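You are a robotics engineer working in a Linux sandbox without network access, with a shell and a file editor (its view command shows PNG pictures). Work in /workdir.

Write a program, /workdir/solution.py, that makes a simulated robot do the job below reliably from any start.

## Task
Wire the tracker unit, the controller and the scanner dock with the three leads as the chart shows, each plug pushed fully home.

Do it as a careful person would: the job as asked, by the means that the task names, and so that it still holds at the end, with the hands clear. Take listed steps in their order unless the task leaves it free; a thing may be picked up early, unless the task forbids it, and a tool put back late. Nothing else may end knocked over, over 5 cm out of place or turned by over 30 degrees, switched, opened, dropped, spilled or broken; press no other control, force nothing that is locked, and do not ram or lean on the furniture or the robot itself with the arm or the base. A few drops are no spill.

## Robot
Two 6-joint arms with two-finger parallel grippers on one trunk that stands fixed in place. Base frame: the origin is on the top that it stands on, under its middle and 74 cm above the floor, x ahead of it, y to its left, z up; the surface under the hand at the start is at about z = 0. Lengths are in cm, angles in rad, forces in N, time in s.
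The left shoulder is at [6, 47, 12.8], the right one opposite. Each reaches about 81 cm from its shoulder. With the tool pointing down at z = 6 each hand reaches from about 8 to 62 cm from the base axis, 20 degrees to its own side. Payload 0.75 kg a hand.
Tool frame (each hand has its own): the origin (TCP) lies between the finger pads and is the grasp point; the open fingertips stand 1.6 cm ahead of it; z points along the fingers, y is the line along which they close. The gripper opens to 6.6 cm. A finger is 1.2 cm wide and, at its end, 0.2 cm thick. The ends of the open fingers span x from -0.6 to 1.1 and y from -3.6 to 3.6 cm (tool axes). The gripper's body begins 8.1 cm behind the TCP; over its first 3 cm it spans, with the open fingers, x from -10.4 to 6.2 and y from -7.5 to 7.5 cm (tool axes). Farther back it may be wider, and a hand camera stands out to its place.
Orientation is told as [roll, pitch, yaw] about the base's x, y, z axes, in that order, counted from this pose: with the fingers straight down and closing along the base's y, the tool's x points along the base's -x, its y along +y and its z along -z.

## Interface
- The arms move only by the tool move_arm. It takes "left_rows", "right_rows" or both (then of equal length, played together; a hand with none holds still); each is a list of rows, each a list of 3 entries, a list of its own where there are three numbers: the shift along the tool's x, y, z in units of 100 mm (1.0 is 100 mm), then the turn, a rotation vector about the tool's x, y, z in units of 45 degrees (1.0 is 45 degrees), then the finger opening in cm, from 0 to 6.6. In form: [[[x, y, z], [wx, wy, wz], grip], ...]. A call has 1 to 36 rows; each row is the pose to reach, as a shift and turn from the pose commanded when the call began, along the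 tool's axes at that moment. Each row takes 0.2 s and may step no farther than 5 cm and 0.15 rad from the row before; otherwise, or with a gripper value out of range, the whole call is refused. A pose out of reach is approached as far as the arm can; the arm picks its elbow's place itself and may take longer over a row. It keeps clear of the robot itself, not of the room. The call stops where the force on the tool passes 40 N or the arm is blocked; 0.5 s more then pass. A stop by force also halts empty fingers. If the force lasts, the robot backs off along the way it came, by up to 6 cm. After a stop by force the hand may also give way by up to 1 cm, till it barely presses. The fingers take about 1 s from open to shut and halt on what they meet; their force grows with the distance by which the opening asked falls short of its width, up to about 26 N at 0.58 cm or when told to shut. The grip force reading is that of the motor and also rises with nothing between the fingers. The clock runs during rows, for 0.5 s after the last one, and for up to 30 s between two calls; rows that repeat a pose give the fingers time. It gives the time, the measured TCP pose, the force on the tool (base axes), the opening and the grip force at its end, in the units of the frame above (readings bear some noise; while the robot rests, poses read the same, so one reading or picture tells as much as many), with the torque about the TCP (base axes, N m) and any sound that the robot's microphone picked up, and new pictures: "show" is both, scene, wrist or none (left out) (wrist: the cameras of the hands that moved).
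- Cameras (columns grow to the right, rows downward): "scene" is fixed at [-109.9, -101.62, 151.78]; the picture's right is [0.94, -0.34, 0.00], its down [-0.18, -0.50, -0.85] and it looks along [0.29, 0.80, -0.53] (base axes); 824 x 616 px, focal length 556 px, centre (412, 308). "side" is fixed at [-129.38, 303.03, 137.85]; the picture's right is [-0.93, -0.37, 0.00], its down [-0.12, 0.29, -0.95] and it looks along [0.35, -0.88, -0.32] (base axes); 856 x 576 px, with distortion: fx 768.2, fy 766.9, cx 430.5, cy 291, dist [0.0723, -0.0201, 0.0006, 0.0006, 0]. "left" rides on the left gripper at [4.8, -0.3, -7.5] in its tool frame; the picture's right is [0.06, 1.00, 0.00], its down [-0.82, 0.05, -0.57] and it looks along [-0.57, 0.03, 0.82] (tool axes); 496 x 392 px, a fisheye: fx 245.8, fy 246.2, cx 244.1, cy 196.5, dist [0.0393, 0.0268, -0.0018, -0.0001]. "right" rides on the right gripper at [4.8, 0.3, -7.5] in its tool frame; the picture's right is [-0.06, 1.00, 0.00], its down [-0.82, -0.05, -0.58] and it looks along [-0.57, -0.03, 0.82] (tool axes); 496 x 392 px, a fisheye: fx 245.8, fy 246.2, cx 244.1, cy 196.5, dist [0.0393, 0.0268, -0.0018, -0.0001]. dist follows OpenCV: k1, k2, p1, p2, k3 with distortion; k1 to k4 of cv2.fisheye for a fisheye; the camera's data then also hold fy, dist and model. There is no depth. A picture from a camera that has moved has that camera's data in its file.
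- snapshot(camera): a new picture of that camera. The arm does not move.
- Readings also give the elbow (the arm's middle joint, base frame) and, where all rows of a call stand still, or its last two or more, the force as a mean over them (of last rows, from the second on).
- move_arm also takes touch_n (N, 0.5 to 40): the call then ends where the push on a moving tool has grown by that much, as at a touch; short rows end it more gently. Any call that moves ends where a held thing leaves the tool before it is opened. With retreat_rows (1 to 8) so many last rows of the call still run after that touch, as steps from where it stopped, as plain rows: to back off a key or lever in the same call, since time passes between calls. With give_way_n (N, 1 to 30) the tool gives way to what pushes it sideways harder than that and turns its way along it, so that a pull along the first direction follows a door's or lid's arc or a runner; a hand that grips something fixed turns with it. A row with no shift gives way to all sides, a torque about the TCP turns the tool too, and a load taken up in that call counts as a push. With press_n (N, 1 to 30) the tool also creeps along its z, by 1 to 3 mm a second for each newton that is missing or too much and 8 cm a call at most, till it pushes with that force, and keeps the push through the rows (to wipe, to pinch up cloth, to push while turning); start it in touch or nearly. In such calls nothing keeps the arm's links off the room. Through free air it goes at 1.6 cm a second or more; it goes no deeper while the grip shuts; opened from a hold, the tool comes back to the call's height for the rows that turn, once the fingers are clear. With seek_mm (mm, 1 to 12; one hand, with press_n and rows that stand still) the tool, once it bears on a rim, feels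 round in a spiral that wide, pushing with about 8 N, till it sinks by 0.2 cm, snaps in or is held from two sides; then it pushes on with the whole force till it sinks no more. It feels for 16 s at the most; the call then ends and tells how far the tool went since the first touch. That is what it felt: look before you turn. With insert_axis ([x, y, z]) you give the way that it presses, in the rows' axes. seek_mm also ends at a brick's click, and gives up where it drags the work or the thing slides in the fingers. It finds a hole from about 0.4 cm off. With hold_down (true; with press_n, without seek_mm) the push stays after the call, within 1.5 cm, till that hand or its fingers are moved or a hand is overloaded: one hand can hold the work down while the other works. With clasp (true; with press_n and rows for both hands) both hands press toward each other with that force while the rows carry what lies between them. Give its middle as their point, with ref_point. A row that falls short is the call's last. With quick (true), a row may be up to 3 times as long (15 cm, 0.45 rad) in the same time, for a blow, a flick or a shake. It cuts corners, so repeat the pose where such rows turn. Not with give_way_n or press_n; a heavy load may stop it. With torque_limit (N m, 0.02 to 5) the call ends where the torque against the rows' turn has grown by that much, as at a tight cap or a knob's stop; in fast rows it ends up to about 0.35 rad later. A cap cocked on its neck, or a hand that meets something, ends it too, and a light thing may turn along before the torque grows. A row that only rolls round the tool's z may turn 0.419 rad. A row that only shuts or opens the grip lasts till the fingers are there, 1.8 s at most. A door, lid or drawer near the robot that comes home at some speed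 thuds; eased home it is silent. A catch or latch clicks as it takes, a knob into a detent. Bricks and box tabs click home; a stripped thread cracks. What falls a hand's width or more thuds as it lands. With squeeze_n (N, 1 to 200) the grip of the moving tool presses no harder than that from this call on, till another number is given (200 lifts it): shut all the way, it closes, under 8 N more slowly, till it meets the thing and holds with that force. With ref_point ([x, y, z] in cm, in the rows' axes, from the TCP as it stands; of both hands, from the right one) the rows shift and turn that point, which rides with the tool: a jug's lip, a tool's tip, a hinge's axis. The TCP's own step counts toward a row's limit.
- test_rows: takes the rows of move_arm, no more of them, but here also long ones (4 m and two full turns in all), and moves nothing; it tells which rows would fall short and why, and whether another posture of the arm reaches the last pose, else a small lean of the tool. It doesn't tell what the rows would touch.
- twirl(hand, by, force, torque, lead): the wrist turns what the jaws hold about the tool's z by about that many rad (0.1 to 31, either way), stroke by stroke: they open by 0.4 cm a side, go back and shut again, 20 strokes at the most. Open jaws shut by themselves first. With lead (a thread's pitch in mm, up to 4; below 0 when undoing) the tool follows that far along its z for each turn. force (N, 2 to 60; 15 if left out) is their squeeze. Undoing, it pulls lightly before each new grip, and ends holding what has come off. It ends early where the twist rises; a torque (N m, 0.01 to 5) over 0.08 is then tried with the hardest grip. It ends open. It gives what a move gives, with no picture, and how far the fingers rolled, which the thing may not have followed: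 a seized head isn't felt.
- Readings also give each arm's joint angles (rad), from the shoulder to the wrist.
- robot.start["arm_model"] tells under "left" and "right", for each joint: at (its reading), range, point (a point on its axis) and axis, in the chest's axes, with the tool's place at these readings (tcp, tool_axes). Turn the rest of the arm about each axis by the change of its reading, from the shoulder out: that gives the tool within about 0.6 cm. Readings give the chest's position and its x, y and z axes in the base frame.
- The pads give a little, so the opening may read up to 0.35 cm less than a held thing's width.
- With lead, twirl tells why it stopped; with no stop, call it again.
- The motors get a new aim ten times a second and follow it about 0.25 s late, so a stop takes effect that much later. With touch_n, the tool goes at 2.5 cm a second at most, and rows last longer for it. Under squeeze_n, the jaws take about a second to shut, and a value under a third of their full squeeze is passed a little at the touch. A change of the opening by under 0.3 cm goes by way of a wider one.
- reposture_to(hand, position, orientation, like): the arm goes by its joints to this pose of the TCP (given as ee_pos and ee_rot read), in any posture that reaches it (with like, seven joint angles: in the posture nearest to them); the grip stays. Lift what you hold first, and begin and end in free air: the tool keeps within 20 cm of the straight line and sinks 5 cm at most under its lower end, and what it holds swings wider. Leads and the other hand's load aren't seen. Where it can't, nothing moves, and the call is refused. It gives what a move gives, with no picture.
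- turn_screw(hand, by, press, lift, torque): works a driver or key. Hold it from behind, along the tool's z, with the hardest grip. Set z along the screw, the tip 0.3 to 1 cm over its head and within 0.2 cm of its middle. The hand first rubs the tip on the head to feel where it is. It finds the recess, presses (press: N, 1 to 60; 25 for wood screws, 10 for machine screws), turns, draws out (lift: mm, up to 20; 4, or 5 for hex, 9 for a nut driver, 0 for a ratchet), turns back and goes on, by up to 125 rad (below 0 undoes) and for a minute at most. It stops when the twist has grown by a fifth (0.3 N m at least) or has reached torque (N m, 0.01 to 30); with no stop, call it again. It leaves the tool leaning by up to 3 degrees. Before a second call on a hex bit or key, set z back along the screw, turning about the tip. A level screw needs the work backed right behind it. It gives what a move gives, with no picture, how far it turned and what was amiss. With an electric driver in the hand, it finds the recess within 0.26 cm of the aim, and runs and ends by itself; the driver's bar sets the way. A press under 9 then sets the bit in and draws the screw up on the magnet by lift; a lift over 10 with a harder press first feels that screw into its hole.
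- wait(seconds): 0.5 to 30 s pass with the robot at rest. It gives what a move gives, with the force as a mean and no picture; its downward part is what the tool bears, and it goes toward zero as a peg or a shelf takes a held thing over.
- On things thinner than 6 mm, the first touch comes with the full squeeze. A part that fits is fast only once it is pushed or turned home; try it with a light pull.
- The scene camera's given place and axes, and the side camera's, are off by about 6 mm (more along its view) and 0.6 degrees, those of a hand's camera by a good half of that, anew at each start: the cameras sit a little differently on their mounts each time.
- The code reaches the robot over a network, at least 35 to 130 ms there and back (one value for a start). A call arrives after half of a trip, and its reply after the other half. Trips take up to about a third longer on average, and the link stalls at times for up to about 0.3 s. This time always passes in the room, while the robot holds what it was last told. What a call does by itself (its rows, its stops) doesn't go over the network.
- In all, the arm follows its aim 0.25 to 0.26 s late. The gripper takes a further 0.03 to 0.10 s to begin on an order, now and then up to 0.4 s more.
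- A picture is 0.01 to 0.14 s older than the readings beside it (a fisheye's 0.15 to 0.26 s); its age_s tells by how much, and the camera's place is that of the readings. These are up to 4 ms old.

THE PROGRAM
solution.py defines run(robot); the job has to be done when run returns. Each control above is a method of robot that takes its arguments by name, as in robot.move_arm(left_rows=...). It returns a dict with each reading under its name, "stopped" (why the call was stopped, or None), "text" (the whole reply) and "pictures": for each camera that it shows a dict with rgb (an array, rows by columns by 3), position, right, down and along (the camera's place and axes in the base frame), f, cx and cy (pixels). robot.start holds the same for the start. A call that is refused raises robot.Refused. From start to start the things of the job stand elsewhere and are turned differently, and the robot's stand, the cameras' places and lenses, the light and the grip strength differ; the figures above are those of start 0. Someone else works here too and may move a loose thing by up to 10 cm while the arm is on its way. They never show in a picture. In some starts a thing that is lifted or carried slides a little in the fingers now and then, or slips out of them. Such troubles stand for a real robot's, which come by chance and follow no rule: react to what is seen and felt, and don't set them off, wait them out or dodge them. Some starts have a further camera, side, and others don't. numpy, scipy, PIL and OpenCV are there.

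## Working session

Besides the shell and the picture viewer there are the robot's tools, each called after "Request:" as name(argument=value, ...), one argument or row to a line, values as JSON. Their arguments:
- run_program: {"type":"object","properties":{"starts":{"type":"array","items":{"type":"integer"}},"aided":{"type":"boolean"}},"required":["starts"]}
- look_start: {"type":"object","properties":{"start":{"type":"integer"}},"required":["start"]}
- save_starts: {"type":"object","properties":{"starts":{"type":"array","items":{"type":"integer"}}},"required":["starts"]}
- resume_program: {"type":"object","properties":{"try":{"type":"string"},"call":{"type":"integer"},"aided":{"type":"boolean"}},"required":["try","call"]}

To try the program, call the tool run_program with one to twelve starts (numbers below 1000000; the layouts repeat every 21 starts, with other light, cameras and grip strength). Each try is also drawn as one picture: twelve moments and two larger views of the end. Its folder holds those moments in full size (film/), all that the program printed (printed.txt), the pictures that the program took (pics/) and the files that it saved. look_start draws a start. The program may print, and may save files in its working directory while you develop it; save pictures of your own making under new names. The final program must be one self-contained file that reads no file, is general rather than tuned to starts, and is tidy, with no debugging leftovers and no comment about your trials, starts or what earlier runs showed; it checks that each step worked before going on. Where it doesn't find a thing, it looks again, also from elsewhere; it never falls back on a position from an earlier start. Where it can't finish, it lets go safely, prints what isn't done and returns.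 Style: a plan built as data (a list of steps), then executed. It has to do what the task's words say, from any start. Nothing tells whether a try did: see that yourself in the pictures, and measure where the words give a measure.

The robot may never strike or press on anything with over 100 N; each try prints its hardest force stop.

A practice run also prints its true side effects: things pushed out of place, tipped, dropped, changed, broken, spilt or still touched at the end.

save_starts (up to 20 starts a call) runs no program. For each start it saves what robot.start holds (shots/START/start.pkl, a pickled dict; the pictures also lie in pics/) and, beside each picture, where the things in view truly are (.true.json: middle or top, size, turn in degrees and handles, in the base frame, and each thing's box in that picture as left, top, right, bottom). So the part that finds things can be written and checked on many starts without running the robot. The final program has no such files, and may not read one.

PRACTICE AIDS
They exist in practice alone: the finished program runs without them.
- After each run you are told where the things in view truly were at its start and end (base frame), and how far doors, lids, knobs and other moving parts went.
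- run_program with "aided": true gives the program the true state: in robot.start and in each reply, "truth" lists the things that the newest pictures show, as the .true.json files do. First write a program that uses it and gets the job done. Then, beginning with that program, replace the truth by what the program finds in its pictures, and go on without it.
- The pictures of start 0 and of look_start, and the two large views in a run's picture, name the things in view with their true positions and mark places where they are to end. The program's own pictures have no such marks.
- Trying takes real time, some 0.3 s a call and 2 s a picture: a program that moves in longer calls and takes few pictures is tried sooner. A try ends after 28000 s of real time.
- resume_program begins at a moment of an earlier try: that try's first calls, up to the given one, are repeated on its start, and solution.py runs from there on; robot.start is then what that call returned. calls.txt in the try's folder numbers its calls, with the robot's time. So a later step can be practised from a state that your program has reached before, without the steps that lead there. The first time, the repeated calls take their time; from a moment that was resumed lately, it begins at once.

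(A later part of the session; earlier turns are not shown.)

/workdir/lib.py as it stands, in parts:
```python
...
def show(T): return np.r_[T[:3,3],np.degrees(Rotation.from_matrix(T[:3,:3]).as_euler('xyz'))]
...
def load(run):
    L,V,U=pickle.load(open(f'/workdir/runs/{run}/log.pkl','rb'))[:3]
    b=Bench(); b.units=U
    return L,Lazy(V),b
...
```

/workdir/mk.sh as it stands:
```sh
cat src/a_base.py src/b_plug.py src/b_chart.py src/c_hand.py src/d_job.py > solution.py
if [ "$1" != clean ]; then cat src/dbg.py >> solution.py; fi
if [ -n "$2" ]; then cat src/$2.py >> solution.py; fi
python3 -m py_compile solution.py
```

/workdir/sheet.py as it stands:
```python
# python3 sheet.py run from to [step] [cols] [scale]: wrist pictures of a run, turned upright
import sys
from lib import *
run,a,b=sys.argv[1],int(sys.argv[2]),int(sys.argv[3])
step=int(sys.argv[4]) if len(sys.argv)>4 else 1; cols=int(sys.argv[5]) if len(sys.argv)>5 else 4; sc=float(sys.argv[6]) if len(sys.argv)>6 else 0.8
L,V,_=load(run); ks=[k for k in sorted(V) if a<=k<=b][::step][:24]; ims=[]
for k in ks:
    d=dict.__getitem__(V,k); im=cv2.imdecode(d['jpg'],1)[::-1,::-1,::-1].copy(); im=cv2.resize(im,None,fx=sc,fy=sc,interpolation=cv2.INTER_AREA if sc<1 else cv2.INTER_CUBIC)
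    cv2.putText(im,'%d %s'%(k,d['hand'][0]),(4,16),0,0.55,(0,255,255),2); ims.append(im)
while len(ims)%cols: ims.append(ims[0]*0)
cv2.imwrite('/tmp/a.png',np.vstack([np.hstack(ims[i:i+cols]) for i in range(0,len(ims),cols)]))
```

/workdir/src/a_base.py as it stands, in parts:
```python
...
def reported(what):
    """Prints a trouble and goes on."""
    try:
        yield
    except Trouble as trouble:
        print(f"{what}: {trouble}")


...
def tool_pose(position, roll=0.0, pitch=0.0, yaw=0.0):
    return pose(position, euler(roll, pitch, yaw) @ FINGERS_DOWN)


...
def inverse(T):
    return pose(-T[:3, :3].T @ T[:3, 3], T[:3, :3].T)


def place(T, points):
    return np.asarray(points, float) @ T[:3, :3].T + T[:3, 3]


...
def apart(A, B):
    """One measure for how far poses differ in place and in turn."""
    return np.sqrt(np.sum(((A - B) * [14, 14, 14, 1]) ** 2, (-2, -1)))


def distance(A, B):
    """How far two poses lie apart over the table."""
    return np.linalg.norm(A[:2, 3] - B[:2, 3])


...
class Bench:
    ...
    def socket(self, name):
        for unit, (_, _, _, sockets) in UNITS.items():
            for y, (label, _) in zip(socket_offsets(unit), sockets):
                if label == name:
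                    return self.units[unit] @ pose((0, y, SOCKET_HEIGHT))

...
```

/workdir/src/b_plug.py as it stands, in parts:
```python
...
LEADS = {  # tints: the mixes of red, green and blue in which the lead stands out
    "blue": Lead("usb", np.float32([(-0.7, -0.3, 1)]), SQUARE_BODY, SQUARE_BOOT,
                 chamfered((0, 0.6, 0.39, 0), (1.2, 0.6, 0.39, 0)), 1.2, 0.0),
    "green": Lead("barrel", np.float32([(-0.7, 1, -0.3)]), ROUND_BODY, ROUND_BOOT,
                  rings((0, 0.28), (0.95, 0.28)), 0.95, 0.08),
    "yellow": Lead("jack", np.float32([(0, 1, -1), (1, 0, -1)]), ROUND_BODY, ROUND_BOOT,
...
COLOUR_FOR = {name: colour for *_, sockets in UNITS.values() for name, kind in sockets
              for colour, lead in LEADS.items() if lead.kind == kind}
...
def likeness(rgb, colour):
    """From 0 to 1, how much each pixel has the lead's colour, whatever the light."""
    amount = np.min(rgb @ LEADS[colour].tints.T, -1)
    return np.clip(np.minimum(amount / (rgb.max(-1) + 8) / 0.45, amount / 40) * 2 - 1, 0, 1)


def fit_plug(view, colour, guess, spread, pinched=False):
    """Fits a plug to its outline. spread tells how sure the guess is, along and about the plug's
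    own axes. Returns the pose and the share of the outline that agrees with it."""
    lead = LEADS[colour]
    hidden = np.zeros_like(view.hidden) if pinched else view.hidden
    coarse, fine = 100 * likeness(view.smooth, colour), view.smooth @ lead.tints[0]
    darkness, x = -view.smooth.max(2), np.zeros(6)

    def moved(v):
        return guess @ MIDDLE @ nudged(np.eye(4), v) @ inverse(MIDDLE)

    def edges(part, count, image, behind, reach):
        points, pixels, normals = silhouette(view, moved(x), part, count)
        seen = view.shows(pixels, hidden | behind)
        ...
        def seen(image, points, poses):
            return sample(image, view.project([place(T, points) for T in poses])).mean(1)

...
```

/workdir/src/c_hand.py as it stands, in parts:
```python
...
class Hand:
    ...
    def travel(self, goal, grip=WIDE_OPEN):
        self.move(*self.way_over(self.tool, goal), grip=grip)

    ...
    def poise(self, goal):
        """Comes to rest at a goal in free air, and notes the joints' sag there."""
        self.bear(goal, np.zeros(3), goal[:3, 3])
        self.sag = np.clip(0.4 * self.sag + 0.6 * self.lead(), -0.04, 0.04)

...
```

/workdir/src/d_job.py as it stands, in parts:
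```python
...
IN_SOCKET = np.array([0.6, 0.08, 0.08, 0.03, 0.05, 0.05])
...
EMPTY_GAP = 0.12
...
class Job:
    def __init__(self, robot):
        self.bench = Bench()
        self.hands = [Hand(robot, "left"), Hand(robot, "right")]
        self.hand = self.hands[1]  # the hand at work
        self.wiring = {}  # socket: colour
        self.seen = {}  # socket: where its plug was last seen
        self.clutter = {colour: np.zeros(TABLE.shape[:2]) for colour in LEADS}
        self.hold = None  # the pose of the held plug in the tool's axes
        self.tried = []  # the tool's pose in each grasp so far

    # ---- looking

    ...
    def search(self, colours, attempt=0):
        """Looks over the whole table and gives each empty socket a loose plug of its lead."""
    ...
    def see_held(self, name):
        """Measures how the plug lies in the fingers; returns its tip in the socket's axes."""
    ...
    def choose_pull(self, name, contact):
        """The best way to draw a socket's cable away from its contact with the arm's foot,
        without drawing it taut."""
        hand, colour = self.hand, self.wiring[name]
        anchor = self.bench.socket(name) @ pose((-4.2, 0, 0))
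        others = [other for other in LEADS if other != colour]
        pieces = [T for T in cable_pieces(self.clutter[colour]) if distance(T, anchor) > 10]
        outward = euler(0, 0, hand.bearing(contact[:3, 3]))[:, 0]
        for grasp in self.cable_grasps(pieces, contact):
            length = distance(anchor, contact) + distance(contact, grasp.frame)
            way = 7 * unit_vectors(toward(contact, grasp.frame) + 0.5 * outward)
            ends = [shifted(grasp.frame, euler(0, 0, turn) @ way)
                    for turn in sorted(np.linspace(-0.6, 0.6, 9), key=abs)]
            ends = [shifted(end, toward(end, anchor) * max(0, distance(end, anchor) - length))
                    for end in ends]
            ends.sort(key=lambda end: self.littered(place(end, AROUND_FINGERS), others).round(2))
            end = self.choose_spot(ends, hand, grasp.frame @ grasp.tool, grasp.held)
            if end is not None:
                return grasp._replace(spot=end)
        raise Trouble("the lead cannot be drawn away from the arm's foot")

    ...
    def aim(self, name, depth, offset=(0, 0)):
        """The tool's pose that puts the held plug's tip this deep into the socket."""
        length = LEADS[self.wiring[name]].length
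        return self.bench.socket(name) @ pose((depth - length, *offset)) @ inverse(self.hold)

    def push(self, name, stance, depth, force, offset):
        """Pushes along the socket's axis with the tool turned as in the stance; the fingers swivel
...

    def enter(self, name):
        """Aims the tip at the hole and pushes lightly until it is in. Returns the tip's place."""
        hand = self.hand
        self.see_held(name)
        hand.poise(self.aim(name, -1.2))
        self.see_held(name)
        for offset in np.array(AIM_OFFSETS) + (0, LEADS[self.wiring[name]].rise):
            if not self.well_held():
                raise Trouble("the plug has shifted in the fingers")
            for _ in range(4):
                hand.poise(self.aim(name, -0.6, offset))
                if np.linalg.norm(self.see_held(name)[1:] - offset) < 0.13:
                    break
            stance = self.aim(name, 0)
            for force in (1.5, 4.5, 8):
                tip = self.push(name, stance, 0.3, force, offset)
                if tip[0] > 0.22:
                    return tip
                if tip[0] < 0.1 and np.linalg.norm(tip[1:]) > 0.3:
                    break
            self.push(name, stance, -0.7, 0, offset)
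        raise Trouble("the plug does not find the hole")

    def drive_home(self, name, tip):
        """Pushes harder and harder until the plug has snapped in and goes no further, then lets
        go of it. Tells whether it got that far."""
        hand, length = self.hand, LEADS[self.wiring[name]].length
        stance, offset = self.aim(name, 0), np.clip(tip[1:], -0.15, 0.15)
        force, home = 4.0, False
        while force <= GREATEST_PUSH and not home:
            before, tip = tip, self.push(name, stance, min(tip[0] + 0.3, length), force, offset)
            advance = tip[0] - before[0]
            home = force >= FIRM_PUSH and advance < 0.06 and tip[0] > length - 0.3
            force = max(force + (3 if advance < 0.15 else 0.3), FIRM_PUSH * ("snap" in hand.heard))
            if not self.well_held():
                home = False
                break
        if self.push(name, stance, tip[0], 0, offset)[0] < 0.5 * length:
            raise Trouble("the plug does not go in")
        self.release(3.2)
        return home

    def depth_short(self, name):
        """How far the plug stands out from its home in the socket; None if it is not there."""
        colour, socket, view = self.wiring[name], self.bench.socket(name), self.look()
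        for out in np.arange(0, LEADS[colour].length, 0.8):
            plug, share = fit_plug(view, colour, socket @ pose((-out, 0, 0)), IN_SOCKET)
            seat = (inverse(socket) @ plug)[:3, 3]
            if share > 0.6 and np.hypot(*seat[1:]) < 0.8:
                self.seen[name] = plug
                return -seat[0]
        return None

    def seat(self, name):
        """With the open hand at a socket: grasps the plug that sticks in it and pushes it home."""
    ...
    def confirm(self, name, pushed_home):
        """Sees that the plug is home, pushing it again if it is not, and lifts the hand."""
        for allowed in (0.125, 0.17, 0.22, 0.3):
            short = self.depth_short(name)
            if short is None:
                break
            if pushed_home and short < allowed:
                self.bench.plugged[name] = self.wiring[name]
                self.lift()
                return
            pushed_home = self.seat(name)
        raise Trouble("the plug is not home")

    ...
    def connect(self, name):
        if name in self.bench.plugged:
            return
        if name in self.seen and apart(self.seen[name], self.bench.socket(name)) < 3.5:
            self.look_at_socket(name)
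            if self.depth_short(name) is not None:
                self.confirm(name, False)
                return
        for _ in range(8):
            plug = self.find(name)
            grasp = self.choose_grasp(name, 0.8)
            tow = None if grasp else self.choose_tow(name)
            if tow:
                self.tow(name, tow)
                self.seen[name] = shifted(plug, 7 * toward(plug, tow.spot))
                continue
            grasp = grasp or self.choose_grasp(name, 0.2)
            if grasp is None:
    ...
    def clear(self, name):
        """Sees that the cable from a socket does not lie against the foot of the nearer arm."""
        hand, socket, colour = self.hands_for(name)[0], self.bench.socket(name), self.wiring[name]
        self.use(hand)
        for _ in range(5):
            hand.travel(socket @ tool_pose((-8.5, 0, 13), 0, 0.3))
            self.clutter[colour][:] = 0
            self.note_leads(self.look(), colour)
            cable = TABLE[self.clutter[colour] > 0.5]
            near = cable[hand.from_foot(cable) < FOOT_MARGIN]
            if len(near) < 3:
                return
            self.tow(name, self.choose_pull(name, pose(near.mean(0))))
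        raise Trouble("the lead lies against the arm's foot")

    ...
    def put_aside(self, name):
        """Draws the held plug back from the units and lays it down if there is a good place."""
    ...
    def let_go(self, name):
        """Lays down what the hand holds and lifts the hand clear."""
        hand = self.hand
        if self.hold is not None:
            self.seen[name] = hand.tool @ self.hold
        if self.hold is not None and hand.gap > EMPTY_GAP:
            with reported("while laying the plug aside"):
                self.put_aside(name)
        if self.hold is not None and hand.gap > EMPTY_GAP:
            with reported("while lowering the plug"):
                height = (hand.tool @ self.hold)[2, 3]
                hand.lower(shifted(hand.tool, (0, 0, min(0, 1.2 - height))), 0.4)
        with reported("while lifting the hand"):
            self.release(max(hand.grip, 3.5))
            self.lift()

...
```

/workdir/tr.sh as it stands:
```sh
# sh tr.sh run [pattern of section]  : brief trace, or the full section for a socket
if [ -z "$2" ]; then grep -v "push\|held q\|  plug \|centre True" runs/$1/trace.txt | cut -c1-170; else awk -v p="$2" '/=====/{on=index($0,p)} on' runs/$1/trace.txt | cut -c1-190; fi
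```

View /tmp/a.png

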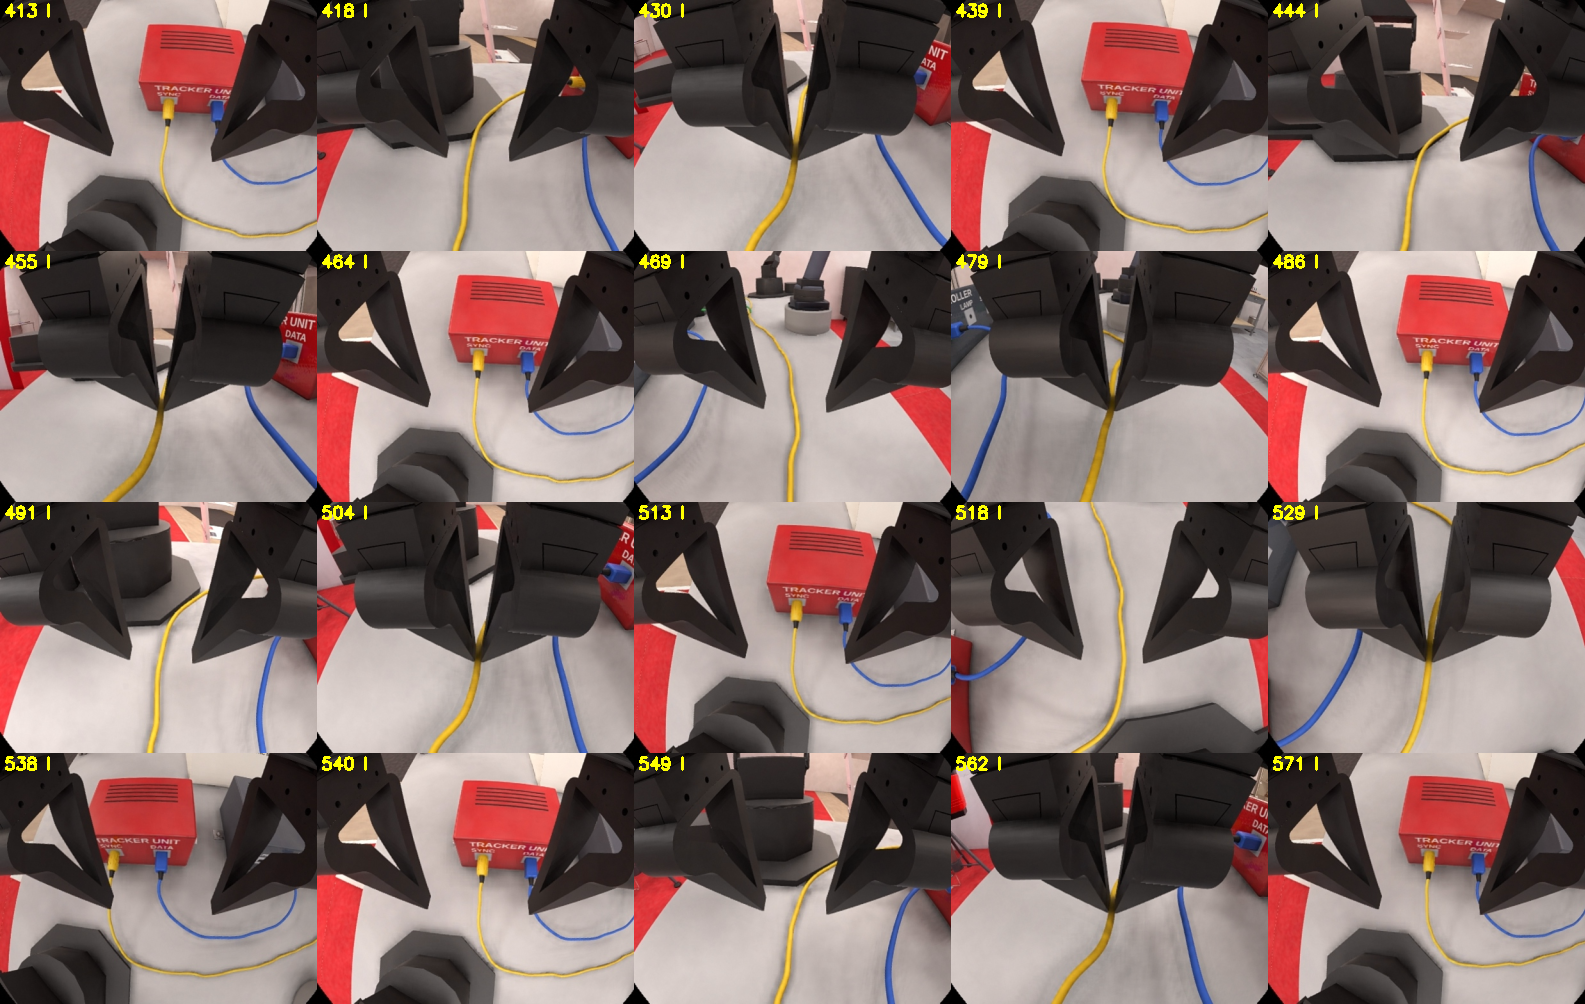

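```bash
cd /workdir && cat > /tmp/ed.py <<'E'
def edit(path, pairs):
    s=open(path).read()
    for a,b in pairs:
        assert s.count(a)==1,(path,a,s.count(a))
        s=s.replace(a,b)
    open(path,'w').write(s)
E
cat > /tmp/e1.py <<'E'
from ed import edit
edit('src/b_plug.py',[
('''def fit_plug(view''','''@lru_cache(4)
def other_leads(view, colour):
    """The pixels on and beside leads of other colours, which may lie across a plug."""
    amount = np.max([likeness(view.smooth, other) for other in LEADS if other != colour], 0)
    return cv2.dilate(np.uint8(amount > 0.8), np.ones((7, 7), np.uint8)) > 0


def fit_plug(view'''),
('''    hidden = np.zeros_like(view.hidden) if pinched else view.hidden
''','''    hidden = other_leads(view, colour) | (False if pinched else view.hidden)
'''),
])
edit('src/d_job.py',[
('''        self.tried = []  # the tool's pose in each grasp so far
''','''        self.tried = []  # the tool's pose in each grasp so far
        self.entered = set()  # the sockets that a plug has been put into
'''),
('''            length = distance(anchor, contact) + distance(contact, grasp.frame)
''','''            length = 1.0 + distance(anchor, contact) + distance(contact, grasp.frame)
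'''),
('''        hand = self.hand
        self.see_held(name)
        hand.poise(self.aim(name, -1.2))
''','''        hand = self.hand
        self.entered.add(name)
        self.see_held(name)
        hand.poise(self.aim(name, -1.2))
'''),
('''        if self.push(name, stance, tip[0], 0, offset)[0] < 0.5 * length:
            raise''','''        self.push(name, stance, tip[0], 0, offset)
        if not self.inserted(name):
            raise'''),
('''    def enter(self, name):''','''    def inserted(self, name):
        """Whether the plug, as last seen, has half of its pin in the socket or more."""
        plug = inverse(self.bench.socket(name)) @ self.seen[name]
        depth, *aside = place(plug, (LEADS[self.wiring[name]].length / 2, 0, 0))
        return depth > 0 and np.hypot(*aside) < 0.8

    def enter(self, name):'''),
('''                return -seat[0]
''','''                return -seat[0] - 0.7 * seat[2]  # taken along the line of sight to the axis
'''),
('(0.125, 0.17, 0.22, 0.3)','(0.125, 0.16, 0.2, 0.25)'),
('''        if name in self.seen and apart(self.seen[name], self.bench.socket(name)) < 3.5:
''','''        if name in self.entered:
'''),
('''        for _ in range(5):
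            hand.travel(socket @ tool_pose((-8.5''','''        for _ in range(8):
            hand.travel(socket @ tool_pose((-8.5'''),
('''        """Lays down what the hand holds and lifts the hand clear."""
        hand = self.hand
        if self.hold is not None:
            self.seen[name] = hand.tool @ self.hold
        if self.hold is not None and hand.gap > EMPTY_GAP:
            with reported("while laying the plug aside"):
                self.put_aside(name)
''','''        """Lays down what the hand holds, unless it sticks in its socket, and lifts the hand."""
        hand = self.hand
        if self.hold is not None and name not in self.bench.plugged:
            self.seen[name] = hand.tool @ self.hold
            if self.inserted(name):
                self.hold = None
            elif hand.gap > EMPTY_GAP:
                with reported("while laying the plug aside"):
                    self.put_aside(name)
'''),
])
E
PYTHONPATH=/tmp python3 /tmp/e1.py && cat > /tmp/t.py <<'E'
import sys,glob,re; sys.path.insert(0,'/workdir')
import lib
from lib import *
orig=lib.other_leads
for f in sorted(glob.glob('runs/02[57]*/trace.txt')):
    run=f.split('/')[1]; L,V,b=load(run); name=None; worst=0
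    for l in open(f):
        m=re.search(r'===== \w+ (\w+)',l)
        if m: name=m.group(1)
        if ' short ' in l and 'hand' not in l:
            k=int(l.split()[0]); v=V[k]; out=[]
            for fn in (lambda v,c: np.zeros_like(v.hidden), orig):
                lib.other_leads=fn
                T,q=fit_plug(v,COLOUR_FOR[name],b.socket(name),IN_SOCKET); s=show(inverse(b.socket(name))@T)
                out.append(np.r_[-s[0]-0.7*s[2],s[2],s[4],s[5],q])
            if np.abs(out[0]-out[1])[[0,1,4]].max()>0.015: print(run,k,name,out[0].round(2),out[1].round(2))
E
python3 /tmp/t.py
```

```text
025_start62 188 DATA [ 0.   -0.03 -1.17 -1.19  0.86] [-0.   -0.02 -1.18 -1.24  0.95]
027_start69 483 POWER [ 0.04 -0.01 -0.96 -0.35  0.86] [ 0.05 -0.01 -0.85 -0.31  0.98]
027_start69 530 POWER [0.03 0.04 0.35 0.08 0.96] [ 0.04  0.03  0.62 -0.05  1.  ]
027_start69 551 POWER [ 0.44 -0.37 11.64  1.83  0.78] [0.06 0.01 0.54 2.61 0.91]
```

```bash
cd /workdir && sh mk.sh
```

```text
(no output)
```

Request:
run_program(
  starts=[69,53,54,55,56,58,59,60,61,83,89,90],
)

```text
start 69: the program ran to its end; ended at 698 s after 486 calls; force stops 0; side effects: yellow lead is still touched; picture: runs/028_start69/film.png
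truly, at the start (base frame, cm): blue lead middle [2.7, 21.8, 0.4]; blue plug middle [14.7, 30.4, 0.8], turned -109.0 degrees; blue plug middle [6.8, 7.6, 0.8], turned -109.0 degrees; green lead middle [5.9, -12.9, 0.4]; green plug middle [14.8, -2.5, 0.8], turned -99.0 degrees; green plug middle [13.5, -25.6, 0.8], turned -100.0 degrees; yellow lead middle [8.0, 13.1, 0.3]; yellow plug middle [24.5, 49.5, 0.8], turned -91.0 degrees; yellow plug middle [22.9, -24.5, 0.8], turned -94.0 degrees; wiring chart middle [56.4, 8.5, 13.3], turned -90.0 degrees
truly, at the end (base frame, cm): blue lead middle [19.0, 20.6, 2.6]; blue plug middle [27.0, 32.5, 4.9], turned -90.0 degrees; blue plug middle [27.0, 8.5, 5.0], turned -90.0 degrees; green lead middle [17.4, -14.0, 3.2]; green plug middle [26.9, -5.5, 5.0], turned -90.0 degrees; green plug middle [26.8, -22.5, 4.9], turned -89.0 degrees; yellow lead middle [16.3, 6.2, 2.9]; yellow plug middle [27.8, 40.0, 5.0], turned -90.0 degrees; yellow plug middle [27.9, -30.0, 5.0], turned -90.0 degrees; lead carton middle [59.0, -37.0, 3.5], turned -96.0 degrees
all three leads are connected

start 53: the program ran to its end; ended at 645 s after 440 calls; force stops 0; side effects: none; picture: runs/028_start53/film.png
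truly, at the start (base frame, cm): blue lead middle [7.9, 20.5, 0.3]; blue plug middle [10.7, 35.0, 0.8], turned -65.0 degrees; blue plug middle [20.6, 13.1, 0.8], turned -65.0 degrees; green lead middle [6.9, -9.7, 0.5]; green plug middle [13.6, 2.3, 0.9], turned -88.0 degrees; green plug middle [16.9, -20.4, 0.9], turned -87.0 degrees; yellow lead middle [11.4, -3.8, 0.3]; yellow plug middle [22.8, 34.4, 0.8], turned -85.0 degrees; yellow plug middle [31.4, -39.1, 0.8], turned -84.0 degrees; wiring chart middle [58.2, -0.2, 13.3], turned -81.0 degrees
truly, at the end (base frame, cm): blue lead middle [19.0, 20.5, 2.6]; blue plug middle [27.0, 32.5, 5.0], turned -90.0 degrees; blue plug middle [27.0, 8.5, 5.0], turned -90.0 degrees; green lead middle [17.8, -14.1, 2.5]; green plug middle [26.9, -5.5, 5.0], turned -90.0 degrees; green plug middle [26.9, -22.5, 5.0], turned -90.0 degrees; yellow lead middle [13.3, 3.8, 1.3]; yellow plug middle [27.9, 40.0, 5.0], turned -90.0 degrees; yellow plug middle [27.9, -30.0, 5.0], turned -90.0 degrees; lead carton middle [59.0, -37.0, 3.5], turned -96.0 degrees
connect DATA: stopped in row 9 (left hand): the held thing left the tool; the commanded pose is now the measured one
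all three leads are connected

start 54: the program ran to its end; ended at 705 s after 505 calls; force stops 0; side effects: none; picture: runs/028_start54/film.png
truly, at the start (base frame, cm): blue lead middle [9.3, 24.6, 0.3]; blue plug middle [22.6, 31.0, 0.8], turned -119.0 degrees; blue plug middle [11.0, 10.0, 0.8], turned -119.0 degrees; green lead middle [8.9, -8.6, 0.3]; green plug middle [18.4, 1.9, 0.8], turned -96.0 degrees; green plug middle [15.8, -21.0, 0.8], turned -96.0 degrees; yellow lead middle [0.5, 0.3, 0.3]; yellow plug middle [17.3, 36.7, 0.8], turned -92.0 degrees; yellow plug middle [14.8, -37.3, 0.8], turned -92.0 degrees; wiring chart middle [56.8, 4.7, 13.3], turned -89.0 degrees
truly, at the end (base frame, cm): blue lead middle [18.7, 20.5, 3.3]; blue plug middle [27.0, 32.5, 4.9], turned -90.0 degrees; blue plug middle [27.0, 8.5, 5.0], turned -90.0 degrees; green lead middle [17.5, -14.0, 3.1]; green plug middle [26.9, -5.5, 5.0], turned -90.0 degrees; green plug middle [26.9, -22.5, 5.0], turned -90.0 degrees; yellow lead middle [10.2, 5.0, 1.3]; yellow plug middle [27.9, 40.0, 5.0], turned -90.0 degrees; yellow plug middle [27.9, -30.0, 5.0], turned -90.0 degrees; lead carton middle [59.0, -37.0, 3.5], turned -96.0 degrees
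all three leads are connected

start 55: the program ran to its end; ended at 704 s after 500 calls; force stops 0; side effects: none; picture: runs/028_start55/film.png
truly, at the start (base frame, cm): blue lead middle [11.2, 12.8, 0.3]; blue plug middle [23.3, 21.2, 0.8], turned -110.0 degrees; blue plug middle [15.2, -1.4, 0.8], turned -110.0 degrees; green lead middle [9.3, -17.9, 0.3]; green plug middle [21.8, -11.2, 0.8], turned -116.0 degrees; green plug middle [11.7, -31.9, 0.8], turned -116.0 degrees; yellow lead middle [4.2, -6.4, 0.3]; yellow plug middle [18.8, 31.0, 0.8], turned -89.0 degrees; yellow plug middle [20.7, -43.0, 0.8], turned -89.0 degrees; lead carton middle [59.0, -47.0, 3.5], turned -96.0 degrees
truly, at the end (base frame, cm): blue lead middle [18.7, 10.5, 3.4]; blue plug middle [27.1, 22.5, 5.0], turned -90.0 degrees; blue plug middle [27.0, -1.5, 5.0], turned -90.0 degrees; green lead middle [17.7, -23.5, 2.6]; green plug middle [26.9, -15.5, 5.0], turned -90.0 degrees; green plug middle [26.8, -32.5, 5.0], turned -89.0 degrees; yellow lead middle [10.4, -5.3, 1.5]; yellow plug middle [27.9, 30.0, 5.0], turned -90.0 degrees; yellow plug middle [27.9, -40.0, 5.0], turned -90.0 degrees; lead carton middle [59.0, -47.0, 3.5], turned -96.0 degrees
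all three leads are connected

start 56: the program ran to its end; ended at 728 s after 499 calls; force stops 0; side effects: none; picture: runs/028_start56/film.png
truly, at the start (base frame, cm): blue lead middle [9.5, 19.9, 0.3]; blue plug middle [19.9, 30.3, 0.8], turned -100.0 degrees; blue plug middle [15.9, 6.6, 0.8], turned -100.0 degrees; green lead middle [15.6, -10.3, 0.3]; green plug middle [23.4, 1.5, 0.8], turned -88.0 degrees; green plug middle [24.3, -21.5, 0.8], turned -88.0 degrees; yellow lead middle [2.6, 4.4, 0.3]; yellow plug middle [20.9, 40.1, 0.8], turned -94.0 degrees; yellow plug middle [15.3, -33.7, 0.8], turned -94.0 degrees; wiring chart middle [59.8, 0.9, 13.3], turned -90.0 degrees; lead carton middle [59.0, -37.0, 3.5], turned -96.0 degrees
truly, at the end (base frame, cm): blue lead middle [18.7, 20.5, 3.3]; blue plug middle [27.0, 32.5, 5.0], turned -90.0 degrees; blue plug middle [27.0, 8.5, 5.0], turned -90.0 degrees; green lead middle [17.5, -13.9, 3.1]; green plug middle [26.8, -5.5, 5.1], turned -91.0 degrees; green plug middle [26.9, -22.5, 5.0], turned -90.0 degrees; yellow lead middle [9.9, 5.6, 1.3]; yellow plug middle [27.9, 40.0, 5.0], turned -90.0 degrees; yellow plug middle [27.9, -30.0, 5.0], turned -90.0 degrees; lead carton middle [59.0, -37.0, 3.5], turned -96.0 degrees
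all three leads are connected

start 58: the program ran to its end; ended at 732 s after 490 calls; force stops 0; side effects: none; picture: runs/028_start58/film.png
truly, at the start (base frame, cm): blue lead middle [10.4, 25.1, 0.3]; blue plug middle [23.3, 32.2, 0.8], turned -116.0 degrees; blue plug middle [12.9, 10.6, 0.8], turned -116.0 degrees; green lead middle [11.2, -5.7, 0.3]; green plug middle [19.5, 5.8, 0.8], turned -90.0 degrees; green plug middle [19.6, -17.3, 0.8], turned -90.0 degrees; yellow lead middle [7.3, 12.4, 0.3]; yellow plug middle [24.9, 48.5, 0.8], turned -93.0 degrees; yellow plug middle [20.7, -25.4, 0.8], turned -93.0 degrees; wiring chart middle [61.5, 0.5, 13.3], turned -90.0 degrees; lead carton middle [59.0, -37.0, 3.5], turned -96.0 degrees
truly, at the end (base frame, cm): blue lead middle [18.7, 20.5, 3.4]; blue plug middle [27.0, 32.5, 5.0], turned -90.0 degrees; blue plug middle [27.0, 8.5, 5.0], turned -90.0 degrees; green lead middle [17.5, -13.9, 3.1]; green plug middle [26.9, -5.5, 5.0], turned -91.0 degrees; green plug middle [26.9, -22.5, 5.0], turned -90.0 degrees; yellow lead middle [10.0, 6.1, 1.4]; yellow plug middle [27.9, 40.0, 5.0], turned -90.0 degrees; yellow plug middle [27.9, -30.0, 5.0], turned -90.0 degrees; lead carton middle [59.0, -37.0, 3.5], turned -96.0 degrees
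all three leads are connected

start 59: the program ran to its end; ended at 754 s after 582 calls; force stops 0; side effects: none; picture: runs/028_start59/film.png
truly, at the start (base frame, cm): blue lead middle [12.3, 12.6, 0.3]; blue plug middle [23.1, 22.6, 0.8], turned -102.0 degrees; blue plug middle [18.2, -0.9, 0.8], turned -102.0 degrees; green lead middle [7.5, -19.5, 0.3]; green plug middle [16.9, -8.9, 0.8], turned -96.0 degrees; green plug middle [14.5, -31.8, 0.8], turned -96.0 degrees; yellow lead middle [1.0, -1.8, 0.3]; yellow plug middle [13.8, 36.3, 0.8], turned -86.0 degrees; yellow plug middle [19.2, -37.5, 0.8], turned -86.0 degrees; lead carton middle [59.0, -47.0, 3.5], turned -96.0 degrees
truly, at the end (base frame, cm): blue lead middle [18.7, 10.4, 3.2]; blue plug middle [27.0, 22.5, 5.0], turned -90.0 degrees; blue plug middle [27.0, -1.5, 5.0], turned -90.0 degrees; green lead middle [17.6, -23.9, 2.9]; green plug middle [26.9, -15.5, 5.0], turned -91.0 degrees; green plug middle [26.8, -32.5, 4.9], turned -90.0 degrees; yellow lead middle [10.0, -4.5, 1.3]; yellow plug middle [27.9, 30.0, 5.0], turned -90.0 degrees; yellow plug middle [27.9, -40.0, 5.0], turned -90.0 degrees; lead carton middle [59.0, -47.0, 3.5], turned -96.0 degrees
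all three leads are connected

start 60: the program ran to its end; ended at 2244 s after 2395 calls; force stops 2, the hardest at 41 N; side effects: none; picture: runs/028_start60/film.png
truly, at the start (base frame, cm): blue lead middle [2.8, 5.0, 0.3]; blue plug middle [8.4, 19.1, 0.8], turned -74.0 degrees; blue plug middle [13.7, -4.4, 0.8], turned -73.0 degrees; green lead middle [6.4, -27.3, 0.3]; green plug middle [7.3, -12.8, 0.8], turned -54.0 degrees; green plug middle [19.3, -32.5, 0.8], turned -55.0 degrees; yellow lead middle [1.8, -11.8, 0.3]; yellow plug middle [14.7, 27.8, 0.8], turned -77.0 degrees; yellow plug middle [22.8, -45.8, 0.8], turned -86.0 degrees; lead carton middle [59.0, -47.0, 3.5], turned -96.0 degrees
truly, at the end (base frame, cm): blue lead middle [15.9, 6.8, 1.5]; blue plug middle [23.5, 13.0, 0.8], turned -121.0 degrees; blue plug middle [27.0, -1.5, 4.9], turned -90.0 degrees; green lead middle [17.4, -24.0, 3.5]; green plug middle [26.9, -15.5, 5.0], turned -90.0 degrees; green plug middle [26.9, -32.5, 5.0], turned -90.0 degrees; yellow lead middle [6.2, -13.9, 1.0]; yellow plug middle [21.4, 18.5, 0.8], turned -177.0 degrees; yellow plug middle [27.9, -40.0, 5.0], turned -91.0 degrees; lead carton middle [59.0, -47.0, 3.5], turned -96.0 degrees
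connect SENSOR: the plug does not go in
connect SYNC: the plug could not be taken
connect DATA: the plug could not be taken
connect SYNC: stopped in row 4 (left hand): the force on the tool passed its limit at 40 N (the readings are from after the stop); the commanded pose is now the measured one
connect DATA: the plug could not be taken
connect SYNC: the plug could not be taken
connect DATA: the plug could not be taken
connect SYNC: stopped in row 5 (left hand): the force on the tool passed its limit at 41 N (the readings are from after the stop); the commanded pose is now the measured one
connect DATA: the plug could not be taken
connect SYNC: the plug could not be taken
connect DATA: the plug could not be taken
clear TRIGGER: the right hand does not reach that far
not connected: SYNC, DATA

start 61: the program ran to its end; ended at 668 s after 455 calls; force stops 0; side effects: none; picture: runs/028_start61/film.png
truly, at the start (base frame, cm): blue lead middle [12.4, 8.3, 0.3]; blue plug middle [17.9, 22.0, 0.8], turned -76.0 degrees; blue plug middle [23.5, -1.3, 0.8], turned -76.0 degrees; green lead middle [5.5, -24.3, 0.3]; green plug middle [6.9, -10.1, 0.8], turned -60.0 degrees; green plug middle [18.5, -30.1, 0.8], turned -60.0 degrees; yellow lead middle [0.6, -7.0, 0.2]; yellow plug middle [9.7, 32.0, 0.8], turned -80.0 degrees; yellow plug middle [22.1, -40.9, 0.8], turned -80.0 degrees; lead carton middle [59.0, -47.0, 3.5], turned -96.0 degrees
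truly, at the end (base frame, cm): blue lead middle [18.7, 10.5, 3.5]; blue plug middle [27.0, 22.5, 5.0], turned -90.0 degrees; blue plug middle [27.0, -1.5, 5.1], turned -90.0 degrees; green lead middle [17.6, -24.0, 2.8]; green plug middle [26.9, -15.5, 5.0], turned -90.0 degrees; green plug middle [26.9, -32.5, 5.0], turned -90.0 degrees; yellow lead middle [10.0, -5.1, 1.2]; yellow plug middle [27.9, 30.0, 5.0], turned -90.0 degrees; yellow plug middle [27.9, -40.0, 5.0], turned -90.0 degrees; lead carton middle [59.0, -47.0, 3.5], turned -96.0 degrees
all three leads are connected

start 83: the program ran to its end; ended at 669 s after 426 calls; force stops 0; side effects: none; picture: runs/028_start83/film.png
truly, at the start (base frame, cm): blue lead middle [6.2, 24.8, 0.3]; blue plug middle [19.3, 31.4, 0.8], turned -118.0 degrees; blue plug middle [8.1, 10.2, 0.8], turned -118.0 degrees; green lead middle [2.2, -6.5, 0.3]; green plug middle [12.3, 3.4, 0.8], turned -100.0 degrees; green plug middle [8.4, -19.3, 0.8], turned -100.0 degrees; yellow lead middle [15.5, 16.0, 0.5]; yellow plug middle [25.3, 51.9, 0.8], turned -95.0 degrees; yellow plug middle [18.9, -21.9, 0.8], turned -95.0 degrees; wiring chart middle [59.0, 9.5, 13.3], turned -96.0 degrees
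truly, at the end (base frame, cm): blue lead middle [19.1, 20.6, 2.5]; blue plug middle [27.0, 32.5, 5.0], turned -90.0 degrees; blue plug middle [27.0, 8.5, 5.0], turned -90.0 degrees; green lead middle [17.7, -13.9, 2.7]; green plug middle [26.9, -5.5, 5.0], turned -90.0 degrees; green plug middle [26.9, -22.5, 5.0], turned -90.0 degrees; yellow lead middle [18.7, 6.8, 1.3]; yellow plug middle [27.9, 40.0, 5.0], turned -90.0 degrees; yellow plug middle [27.9, -30.0, 5.0], turned -90.0 degrees; lead carton middle [59.0, -37.0, 3.5], turned -96.0 degrees
all three leads are connected

start 89: the program ran to its end; ended at 829 s after 557 calls; force stops 0; side effects: none; picture: runs/028_start89/film.png
truly, at the start (base frame, cm): blue lead middle [11.8, 26.3, 0.3]; blue plug middle [23.5, 35.2, 0.8], turned -108.0 degrees; blue plug middle [16.3, 12.3, 0.8], turned -108.0 degrees; green lead middle [6.7, -11.0, 0.3]; green plug middle [18.5, -3.1, 0.8], turned -110.0 degrees; green plug middle [10.5, -24.7, 0.8], turned -111.0 degrees; yellow lead middle [5.4, 15.7, 0.3]; yellow plug middle [21.0, 52.7, 0.8], turned -90.0 degrees; yellow plug middle [20.9, -21.4, 0.8], turned -90.0 degrees; wiring chart middle [61.2, 5.8, 13.3], turned -89.0 degrees
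truly, at the end (base frame, cm): blue lead middle [18.7, 20.5, 3.2]; blue plug middle [27.0, 32.5, 4.9], turned -90.0 degrees; blue plug middle [27.0, 8.5, 5.0], turned -90.0 degrees; green lead middle [17.7, -13.8, 2.4]; green plug middle [26.9, -5.5, 5.0], turned -90.0 degrees; green plug middle [26.8, -22.5, 4.9], turned -89.0 degrees; yellow lead middle [13.8, 6.0, 1.2]; yellow plug middle [27.8, 40.0, 5.0], turned -89.0 degrees; yellow plug middle [27.9, -30.0, 5.0], turned -90.0 degrees; lead carton middle [59.0, -37.0, 3.5], turned -96.0 degrees
all three leads are connected

start 90: the program ran to its end; ended at 815 s after 576 calls; force stops 0; side effects: none; picture: runs/028_start90/film.png
truly, at the start (base frame, cm): blue lead middle [2.7, 21.8, 0.4]; blue plug middle [14.7, 30.4, 0.8], turned -109.0 degrees; blue plug middle [6.8, 7.6, 0.8], turned -109.0 degrees; green lead middle [5.9, -12.9, 0.4]; green plug middle [14.8, -2.5, 0.8], turned -99.0 degrees; green plug middle [13.5, -25.6, 0.8], turned -100.0 degrees; yellow lead middle [8.0, 13.1, 0.3]; yellow plug middle [24.5, 49.5, 0.8], turned -91.0 degrees; yellow plug middle [22.9, -24.5, 0.8], turned -94.0 degrees; wiring chart middle [56.4, 8.5, 13.3], turned -90.0 degrees
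truly, at the end (base frame, cm): blue lead middle [19.0, 20.5, 2.7]; blue plug middle [27.0, 32.5, 5.0], turned -90.0 degrees; blue plug middle [27.0, 8.5, 5.0], turned -90.0 degrees; green lead middle [17.7, -14.0, 2.5]; green plug middle [26.8, -5.5, 5.0], turned -91.0 degrees; green plug middle [26.9, -22.5, 5.0], turned -89.0 degrees; yellow lead middle [12.4, 5.9, 1.3]; yellow plug middle [27.9, 40.0, 5.0], turned -90.0 degrees; yellow plug middle [27.9, -30.0, 5.0], turned -90.0 degrees; lead carton middle [59.0, -37.0, 3.5], turned -96.0 degrees
all three leads are connected
```

```bash
cd /workdir; sh tr.sh 028_start69 clear | cut -c1-150; python3 sheet.py 028_start69 455 490 1 4 0.8; sh tr.sh 028_start60 | cut -c1-175 | head -75
```

```text
 456 ===== clear DATA
 459   from foot 11.72 loc 33
 459 ===== clear SYNC
 461   from foot 1.47 loc 42
 461 ===== clear TRIGGER
 464   from foot 14.02 loc 35
  18 units [array([28.02, 26.85,  1.12]), array([28.69, -4.36,  1.24]), array([ 29.35, -35.54,   1.18])] [array([ 4.71, -0.02, -6.47]), array([ 4.83,  0.36, -7.54])]
  20 wiring {'SYNC': 'yellow', 'DATA': 'blue', 'CAMERA': 'blue', 'SENSOR': 'green', 'POWER': 'green', 'TRIGGER': 'yellow'}
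  29 search () {'DATA': array([ 8.1 , 17.89, 18.29]), 'CAMERA': array([15.26, -3.47, 19.41]), 'SENSOR': array([  8.8 , -11.68,  38.33]), 'POWER': array([ 21.35, -30.92,  
  29 ===== connect SENSOR () {} t=54
  35  grasp (0.8,) right [  7.72 -12.72   1.5    0.   -15.74  38.28] along -1.7 open 4.0 room 4.2 None
  49   pinch 1.46 [  8.37 -13.18   1.    -0.84 -19.25  38.97] [ 2.1  -2.27  6.5 ]
  84 ===== let_go SENSOR <run_path>.Trouble: the plug does not go in
  96   laid [ 19.1  -15.26  13.81  -0.35 -15.44   2.15] [-0.02 -0.11 -2.81]
  97 ===== connect CAMERA () {} t=155
 102  grasp (0.8,) right [ 13.6   -4.13   1.78   0.   -17.75  18.61] along -1.7 open 4.0 room 2.3 None
 116   pinch 1.7 [ 13.85  -4.14   1.28  -0.3  -19.74  18.22] [0.42 0.42 2.72]
 136    SOUND snap
 143   short 0.05 q 1.00 loc 118 [-0.02 -0.   -0.05 -0.34 -2.3  -0.36]
 144 ===== connect POWER () {} t=221
 149  grasp (0.8,) right [ 20.38 -32.31   1.67   0.   -14.76  24.64] along -1.7 open 4.0 room 1.5 None
 174   pinch 1.44 [ 20.49 -32.44   1.92  -0.55 -17.26  24.87] [-0.18 -1.77  0.06]
 196    SOUND snap
 207   short 0.04 q 1.00 loc 63 [-0.05  0.01  0.    0.64  0.38 -0.78]
 208 ===== connect SYNC () {} t=308
 214  grasp (0.8,) left [ 13.15  27.84   1.82  -0.   -15.68  15.05] along -1.7 open 4.0 room 1.8 None
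 231   centre False [15.09 28.19  0.6   0.   -1.52 15.31] q 1.00 off [-0.08 -0.05 -0.63  0.7   0.18 -0.32] F [ 0.18 -3.05 -1.27]
 236  grasp (0.8,) left [ 13.16  27.88   1.79   0.   -16.08  14.77] along -1.7 open 4.0 room 1.8 None
 250   centre False [15.09 28.22  0.68  0.   -0.8  15.23] q 1.00 off [ 0.03  0.1  -0.58  0.26 -0.04  0.29] F [ 0.42 -2.47 -0.89]
 255  grasp (0.8,) left [ 13.16  27.87   1.86   0.74 -15.5   37.6 ] along -1.7 open 4.9 room 2.3 None
 267   centre False [15.05 28.09  0.49  0.   -1.82 15.49] q 1.00 off [-0.05 -0.06 -0.63  0.21 -0.1   0.14] F [ 0.28 -2.48 -0.63]
 272  grasp (0.8,) left [ 13.18  27.84   1.8    0.73 -15.52  37.58] along -1.7 open 4.9 room 2.3 None
 282   centre False [15.03 28.08  0.48  0.   -1.88 15.68] q 1.00 off [-0.09  0.03 -0.57 -0.11  0.04 -0.08] F [-1.1   3.16  2.58]
 289  grasp (0.8,) left [ 12.75  27.74   1.87  -0.68 -15.63  -7.67] along -2.1 open 4.9 room 0.4 None
 310   centre False [15.02 28.44  0.2   0.   -2.84 14.12] q 0.98 off [ 0.    0.01 -0.8   0.21 -0.05 -0.19] F [-0.53  0.75 -3.02]
 315  grasp (0.8,) left [ 13.15  27.89   1.82  -0.53 -15.98  -8.  ] along -1.7 open 4.9 room 0.4 None
 331   centre False [15.   28.34  0.17  0.   -2.96 14.41] q 0.99 off [-0.06 -0.1  -0.83 -0.31  0.29 -0.5 ] F [ 0.32  0.47 -3.24]
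 336  grasp (0.8,) left [13.6  27.97  1.73  0.    7.11 14.98] along -1.7 open 4.0 room 1.8 [18.03 26.4   1.12]
 354   centre False [15.15 28.13  0.54  0.   -1.13 15.62] q 1.00 off [ 0.11 -0.13 -0.68 -0.33 -0.33  0.14] F [ 2.28 -2.8  -1.24]
 362  grasp (0.8,) left [  13.25   27.89    1.83    0.    -18.9  -165.26] along -1.7 open 4.0 room 2.0 [19.99 28.44 29.77]
 376   centre False [15.07 26.7   1.22 -0.   -3.05 16.51] q 0.92 off [-0.08  0.   -0.79  0.31  0.05  0.35] F [ 1.55 -3.33 -1.49]
 376 ===== let_go SYNC <run_path>.Trouble: the plug could not be taken
 378 ===== connect DATA () {} t=479
 382  grasp (0.8,) left [  8.01  19.08   1.74  -0.   -18.1   33.71] along -1.7 open 4.0 room 6.3 None
 402   centre False [ 9.95 19.91 -0.01  0.   -2.23 34.58] q 1.00 off [ 0.12  0.04 -0.73 -0.37  0.2   0.04] F [-0.75 -3.24 -1.67]
 406  grasp (0.8,) left [  7.94  19.18   1.71  -0.01 -17.17  10.66] along -1.7 open 4.9 room 5.5 None
 418   centre False [10.04 19.85 -0.07 -0.   -2.74 35.13] q 0.99 off [ 0.03  0.03 -0.73  0.31  0.13  0.18] F [0.56 3.01 1.09]
 422  grasp (0.8,) left [  7.99  19.13   1.67  -0.19 -17.63  56.69] along -1.7 open 4.9 room 6.1 None
 432   centre False [ 9.39 19.99  0.29  0.   -1.84 34.5 ] q 0.97 off [ 0.03 -0.01 -0.65 -0.    0.12  0.19] F [-1.    4.08  1.32]
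 436  grasp (0.8,) left [  7.98  19.14   1.69   0.25 -16.61  56.56] along -1.7 open 4.9 room 6.2 None
 447   centre False [ 9.36 19.94  0.32  0.   -1.84 34.44] q 0.98 off [-0.03 -0.08 -0.75 -0.26 -0.23 -0.11] F [-0.16  3.47  0.55]
 452  grasp (0.8,) left [   8.06   19.19    1.66    0.    -16.37 -146.39] along -1.7 open 4.0 room 7.8 [14.14 20.82 29.77]
 468   centre False [ 9.83 18.47  1.24  0.   -2.39 35.35] q 0.84 off [-0.06  0.04 -0.66  0.24  0.26 -0.12] F [ 0.7  -3.11 -0.76]
 472  grasp (0.8,) left [ 8.7  19.56  1.42  0.   28.8  34.07] along -1.7 open 4.0 room 6.9 [10.1  22.74 29.77]
 486   centre False [10.58 19.01  1.1   0.   -3.48 36.33] q 1.00 off [ 0.03 -0.02 -0.91 -0.23 -0.17 -0.14] F [0.11 0.77 3.84]
 490  grasp (0.8,) left [  7.73  19.     1.66  -0.   -32.27  33.76] along -1.7 open 4.0 room 4.5 [12.14 20.78  1.12]
 502   centre False [10.03 19.86 -0.04  0.   -2.25 34.93] q 1.00 off [-0.11  0.02 -0.67  0.17 -0.18  0.2 ] F [-1.05 -3.6  -1.92]
 507  grasp (0.8,) left [   8.06   19.19    1.71    0.22  -16.68 -123.5 ] along -1.7 open 4.9 room 8.2 [14.14 20.82 29.77]
 519   centre False [ 9.51 18.32  0.96  0.   -8.59 38.82] q 0.74 off [ 0.02 -0.03 -0.97 -0.04 -0.06  0.56] F [ 1.5  -3.14 -1.29]
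 519 ===== let_go DATA <run_path>.Trouble: the plug could not be taken
 521 ===== connect TRIGGER () {} t=641
 527  grasp (0.8,) right [ 23.43 -45.52   1.71   0.     7.12   5.46] along -0.7 open 4.0 room 1.0 [ 23.14 -25.41   1.18]
 538   pinch 1.47 [ 23.73 -45.32   1.83  -0.04   6.72   5.84] [-1.88 -0.6   0.04]
 549   laid [ 21.47 -25.37  13.99  -0.23   5.8    1.38] [ 0.77 -0.22 -2.87]
 553  grasp (0.8,) right [ 21.18 -25.27   1.94   0.   -12.02  22.9 ] along -1.7 open 4.0 room 7.9 None
 566   pinch 1.42 [ 21.33 -25.04   2.16  -0.01  -8.14  22.6 ] [-0.59  0.56  1.73]
 600    SOUND snap
 609   short 0.04 q 0.96 loc 47 [-0.07 -0.    0.04 -0.25  1.52  0.45]
 610 ===== connect SENSOR () {} t=767
 612   short None q 0.00 loc 196 [-8.   0.  -4.2  0.   0.   0. ]
 616  grasp (0.8,) right [ 19.24 -14.55   1.79   0.   -16.2  -11.16] along -1.7 open 4.0 room 10.2 None
 628   pinch 1.45 [ 19.34 -14.59   1.92   0.43 -17.75 -11.71] [ 1.41  3.19 -0.53]
 654    SOUND snap
 661   short 0.06 q 1.00 loc 99 [-0.12  0.01  0.08  0.03  0.61 -0.04]
 662 ===== connect SYNC () {} t=842
 671  grasp (0.8,) left [  12.79   27.74    1.81    0.      4.36 -163.65] along -1.7 open 4.0 room 1.9 [19.99 28.44 29.77]
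 688   centre False [14.64 27.37  0.55  0.   -3.55 17.34] q 0.93 off [-0.04  0.08 -0.91  0.22 -0.31  0.09] F [ 0.54  0.09 -2.72]
 694  grasp (0.8,) left [13.59 27.82  1.84 -0.82  7.66 -6.65] along -1.7 open 4.9 room 2.2 [18.03 26.4   1.12]
 712   centre False [14.99 28.3   0.46  0.   -1.37 16.07] q 1.00 off [-0.06 -0.07 -0.73  0.14 -0.48 -0.25] F [ 0.49 -2.59 -0.84]
 717  grasp (0.8,) left [ 12.85  27.75   1.81  -0.   -30.31  16.09] along -1.7 open 4.0 room 1.9 [18.03 26.4   1.12]
 729   centre False [15.11 28.31  0.45 -0.   -2.3  16.41] q 1.00 off [-0.01  0.15 -0.69  0.59 -0.16  0.22] F [-0.13 -3.49 -1.92]
```

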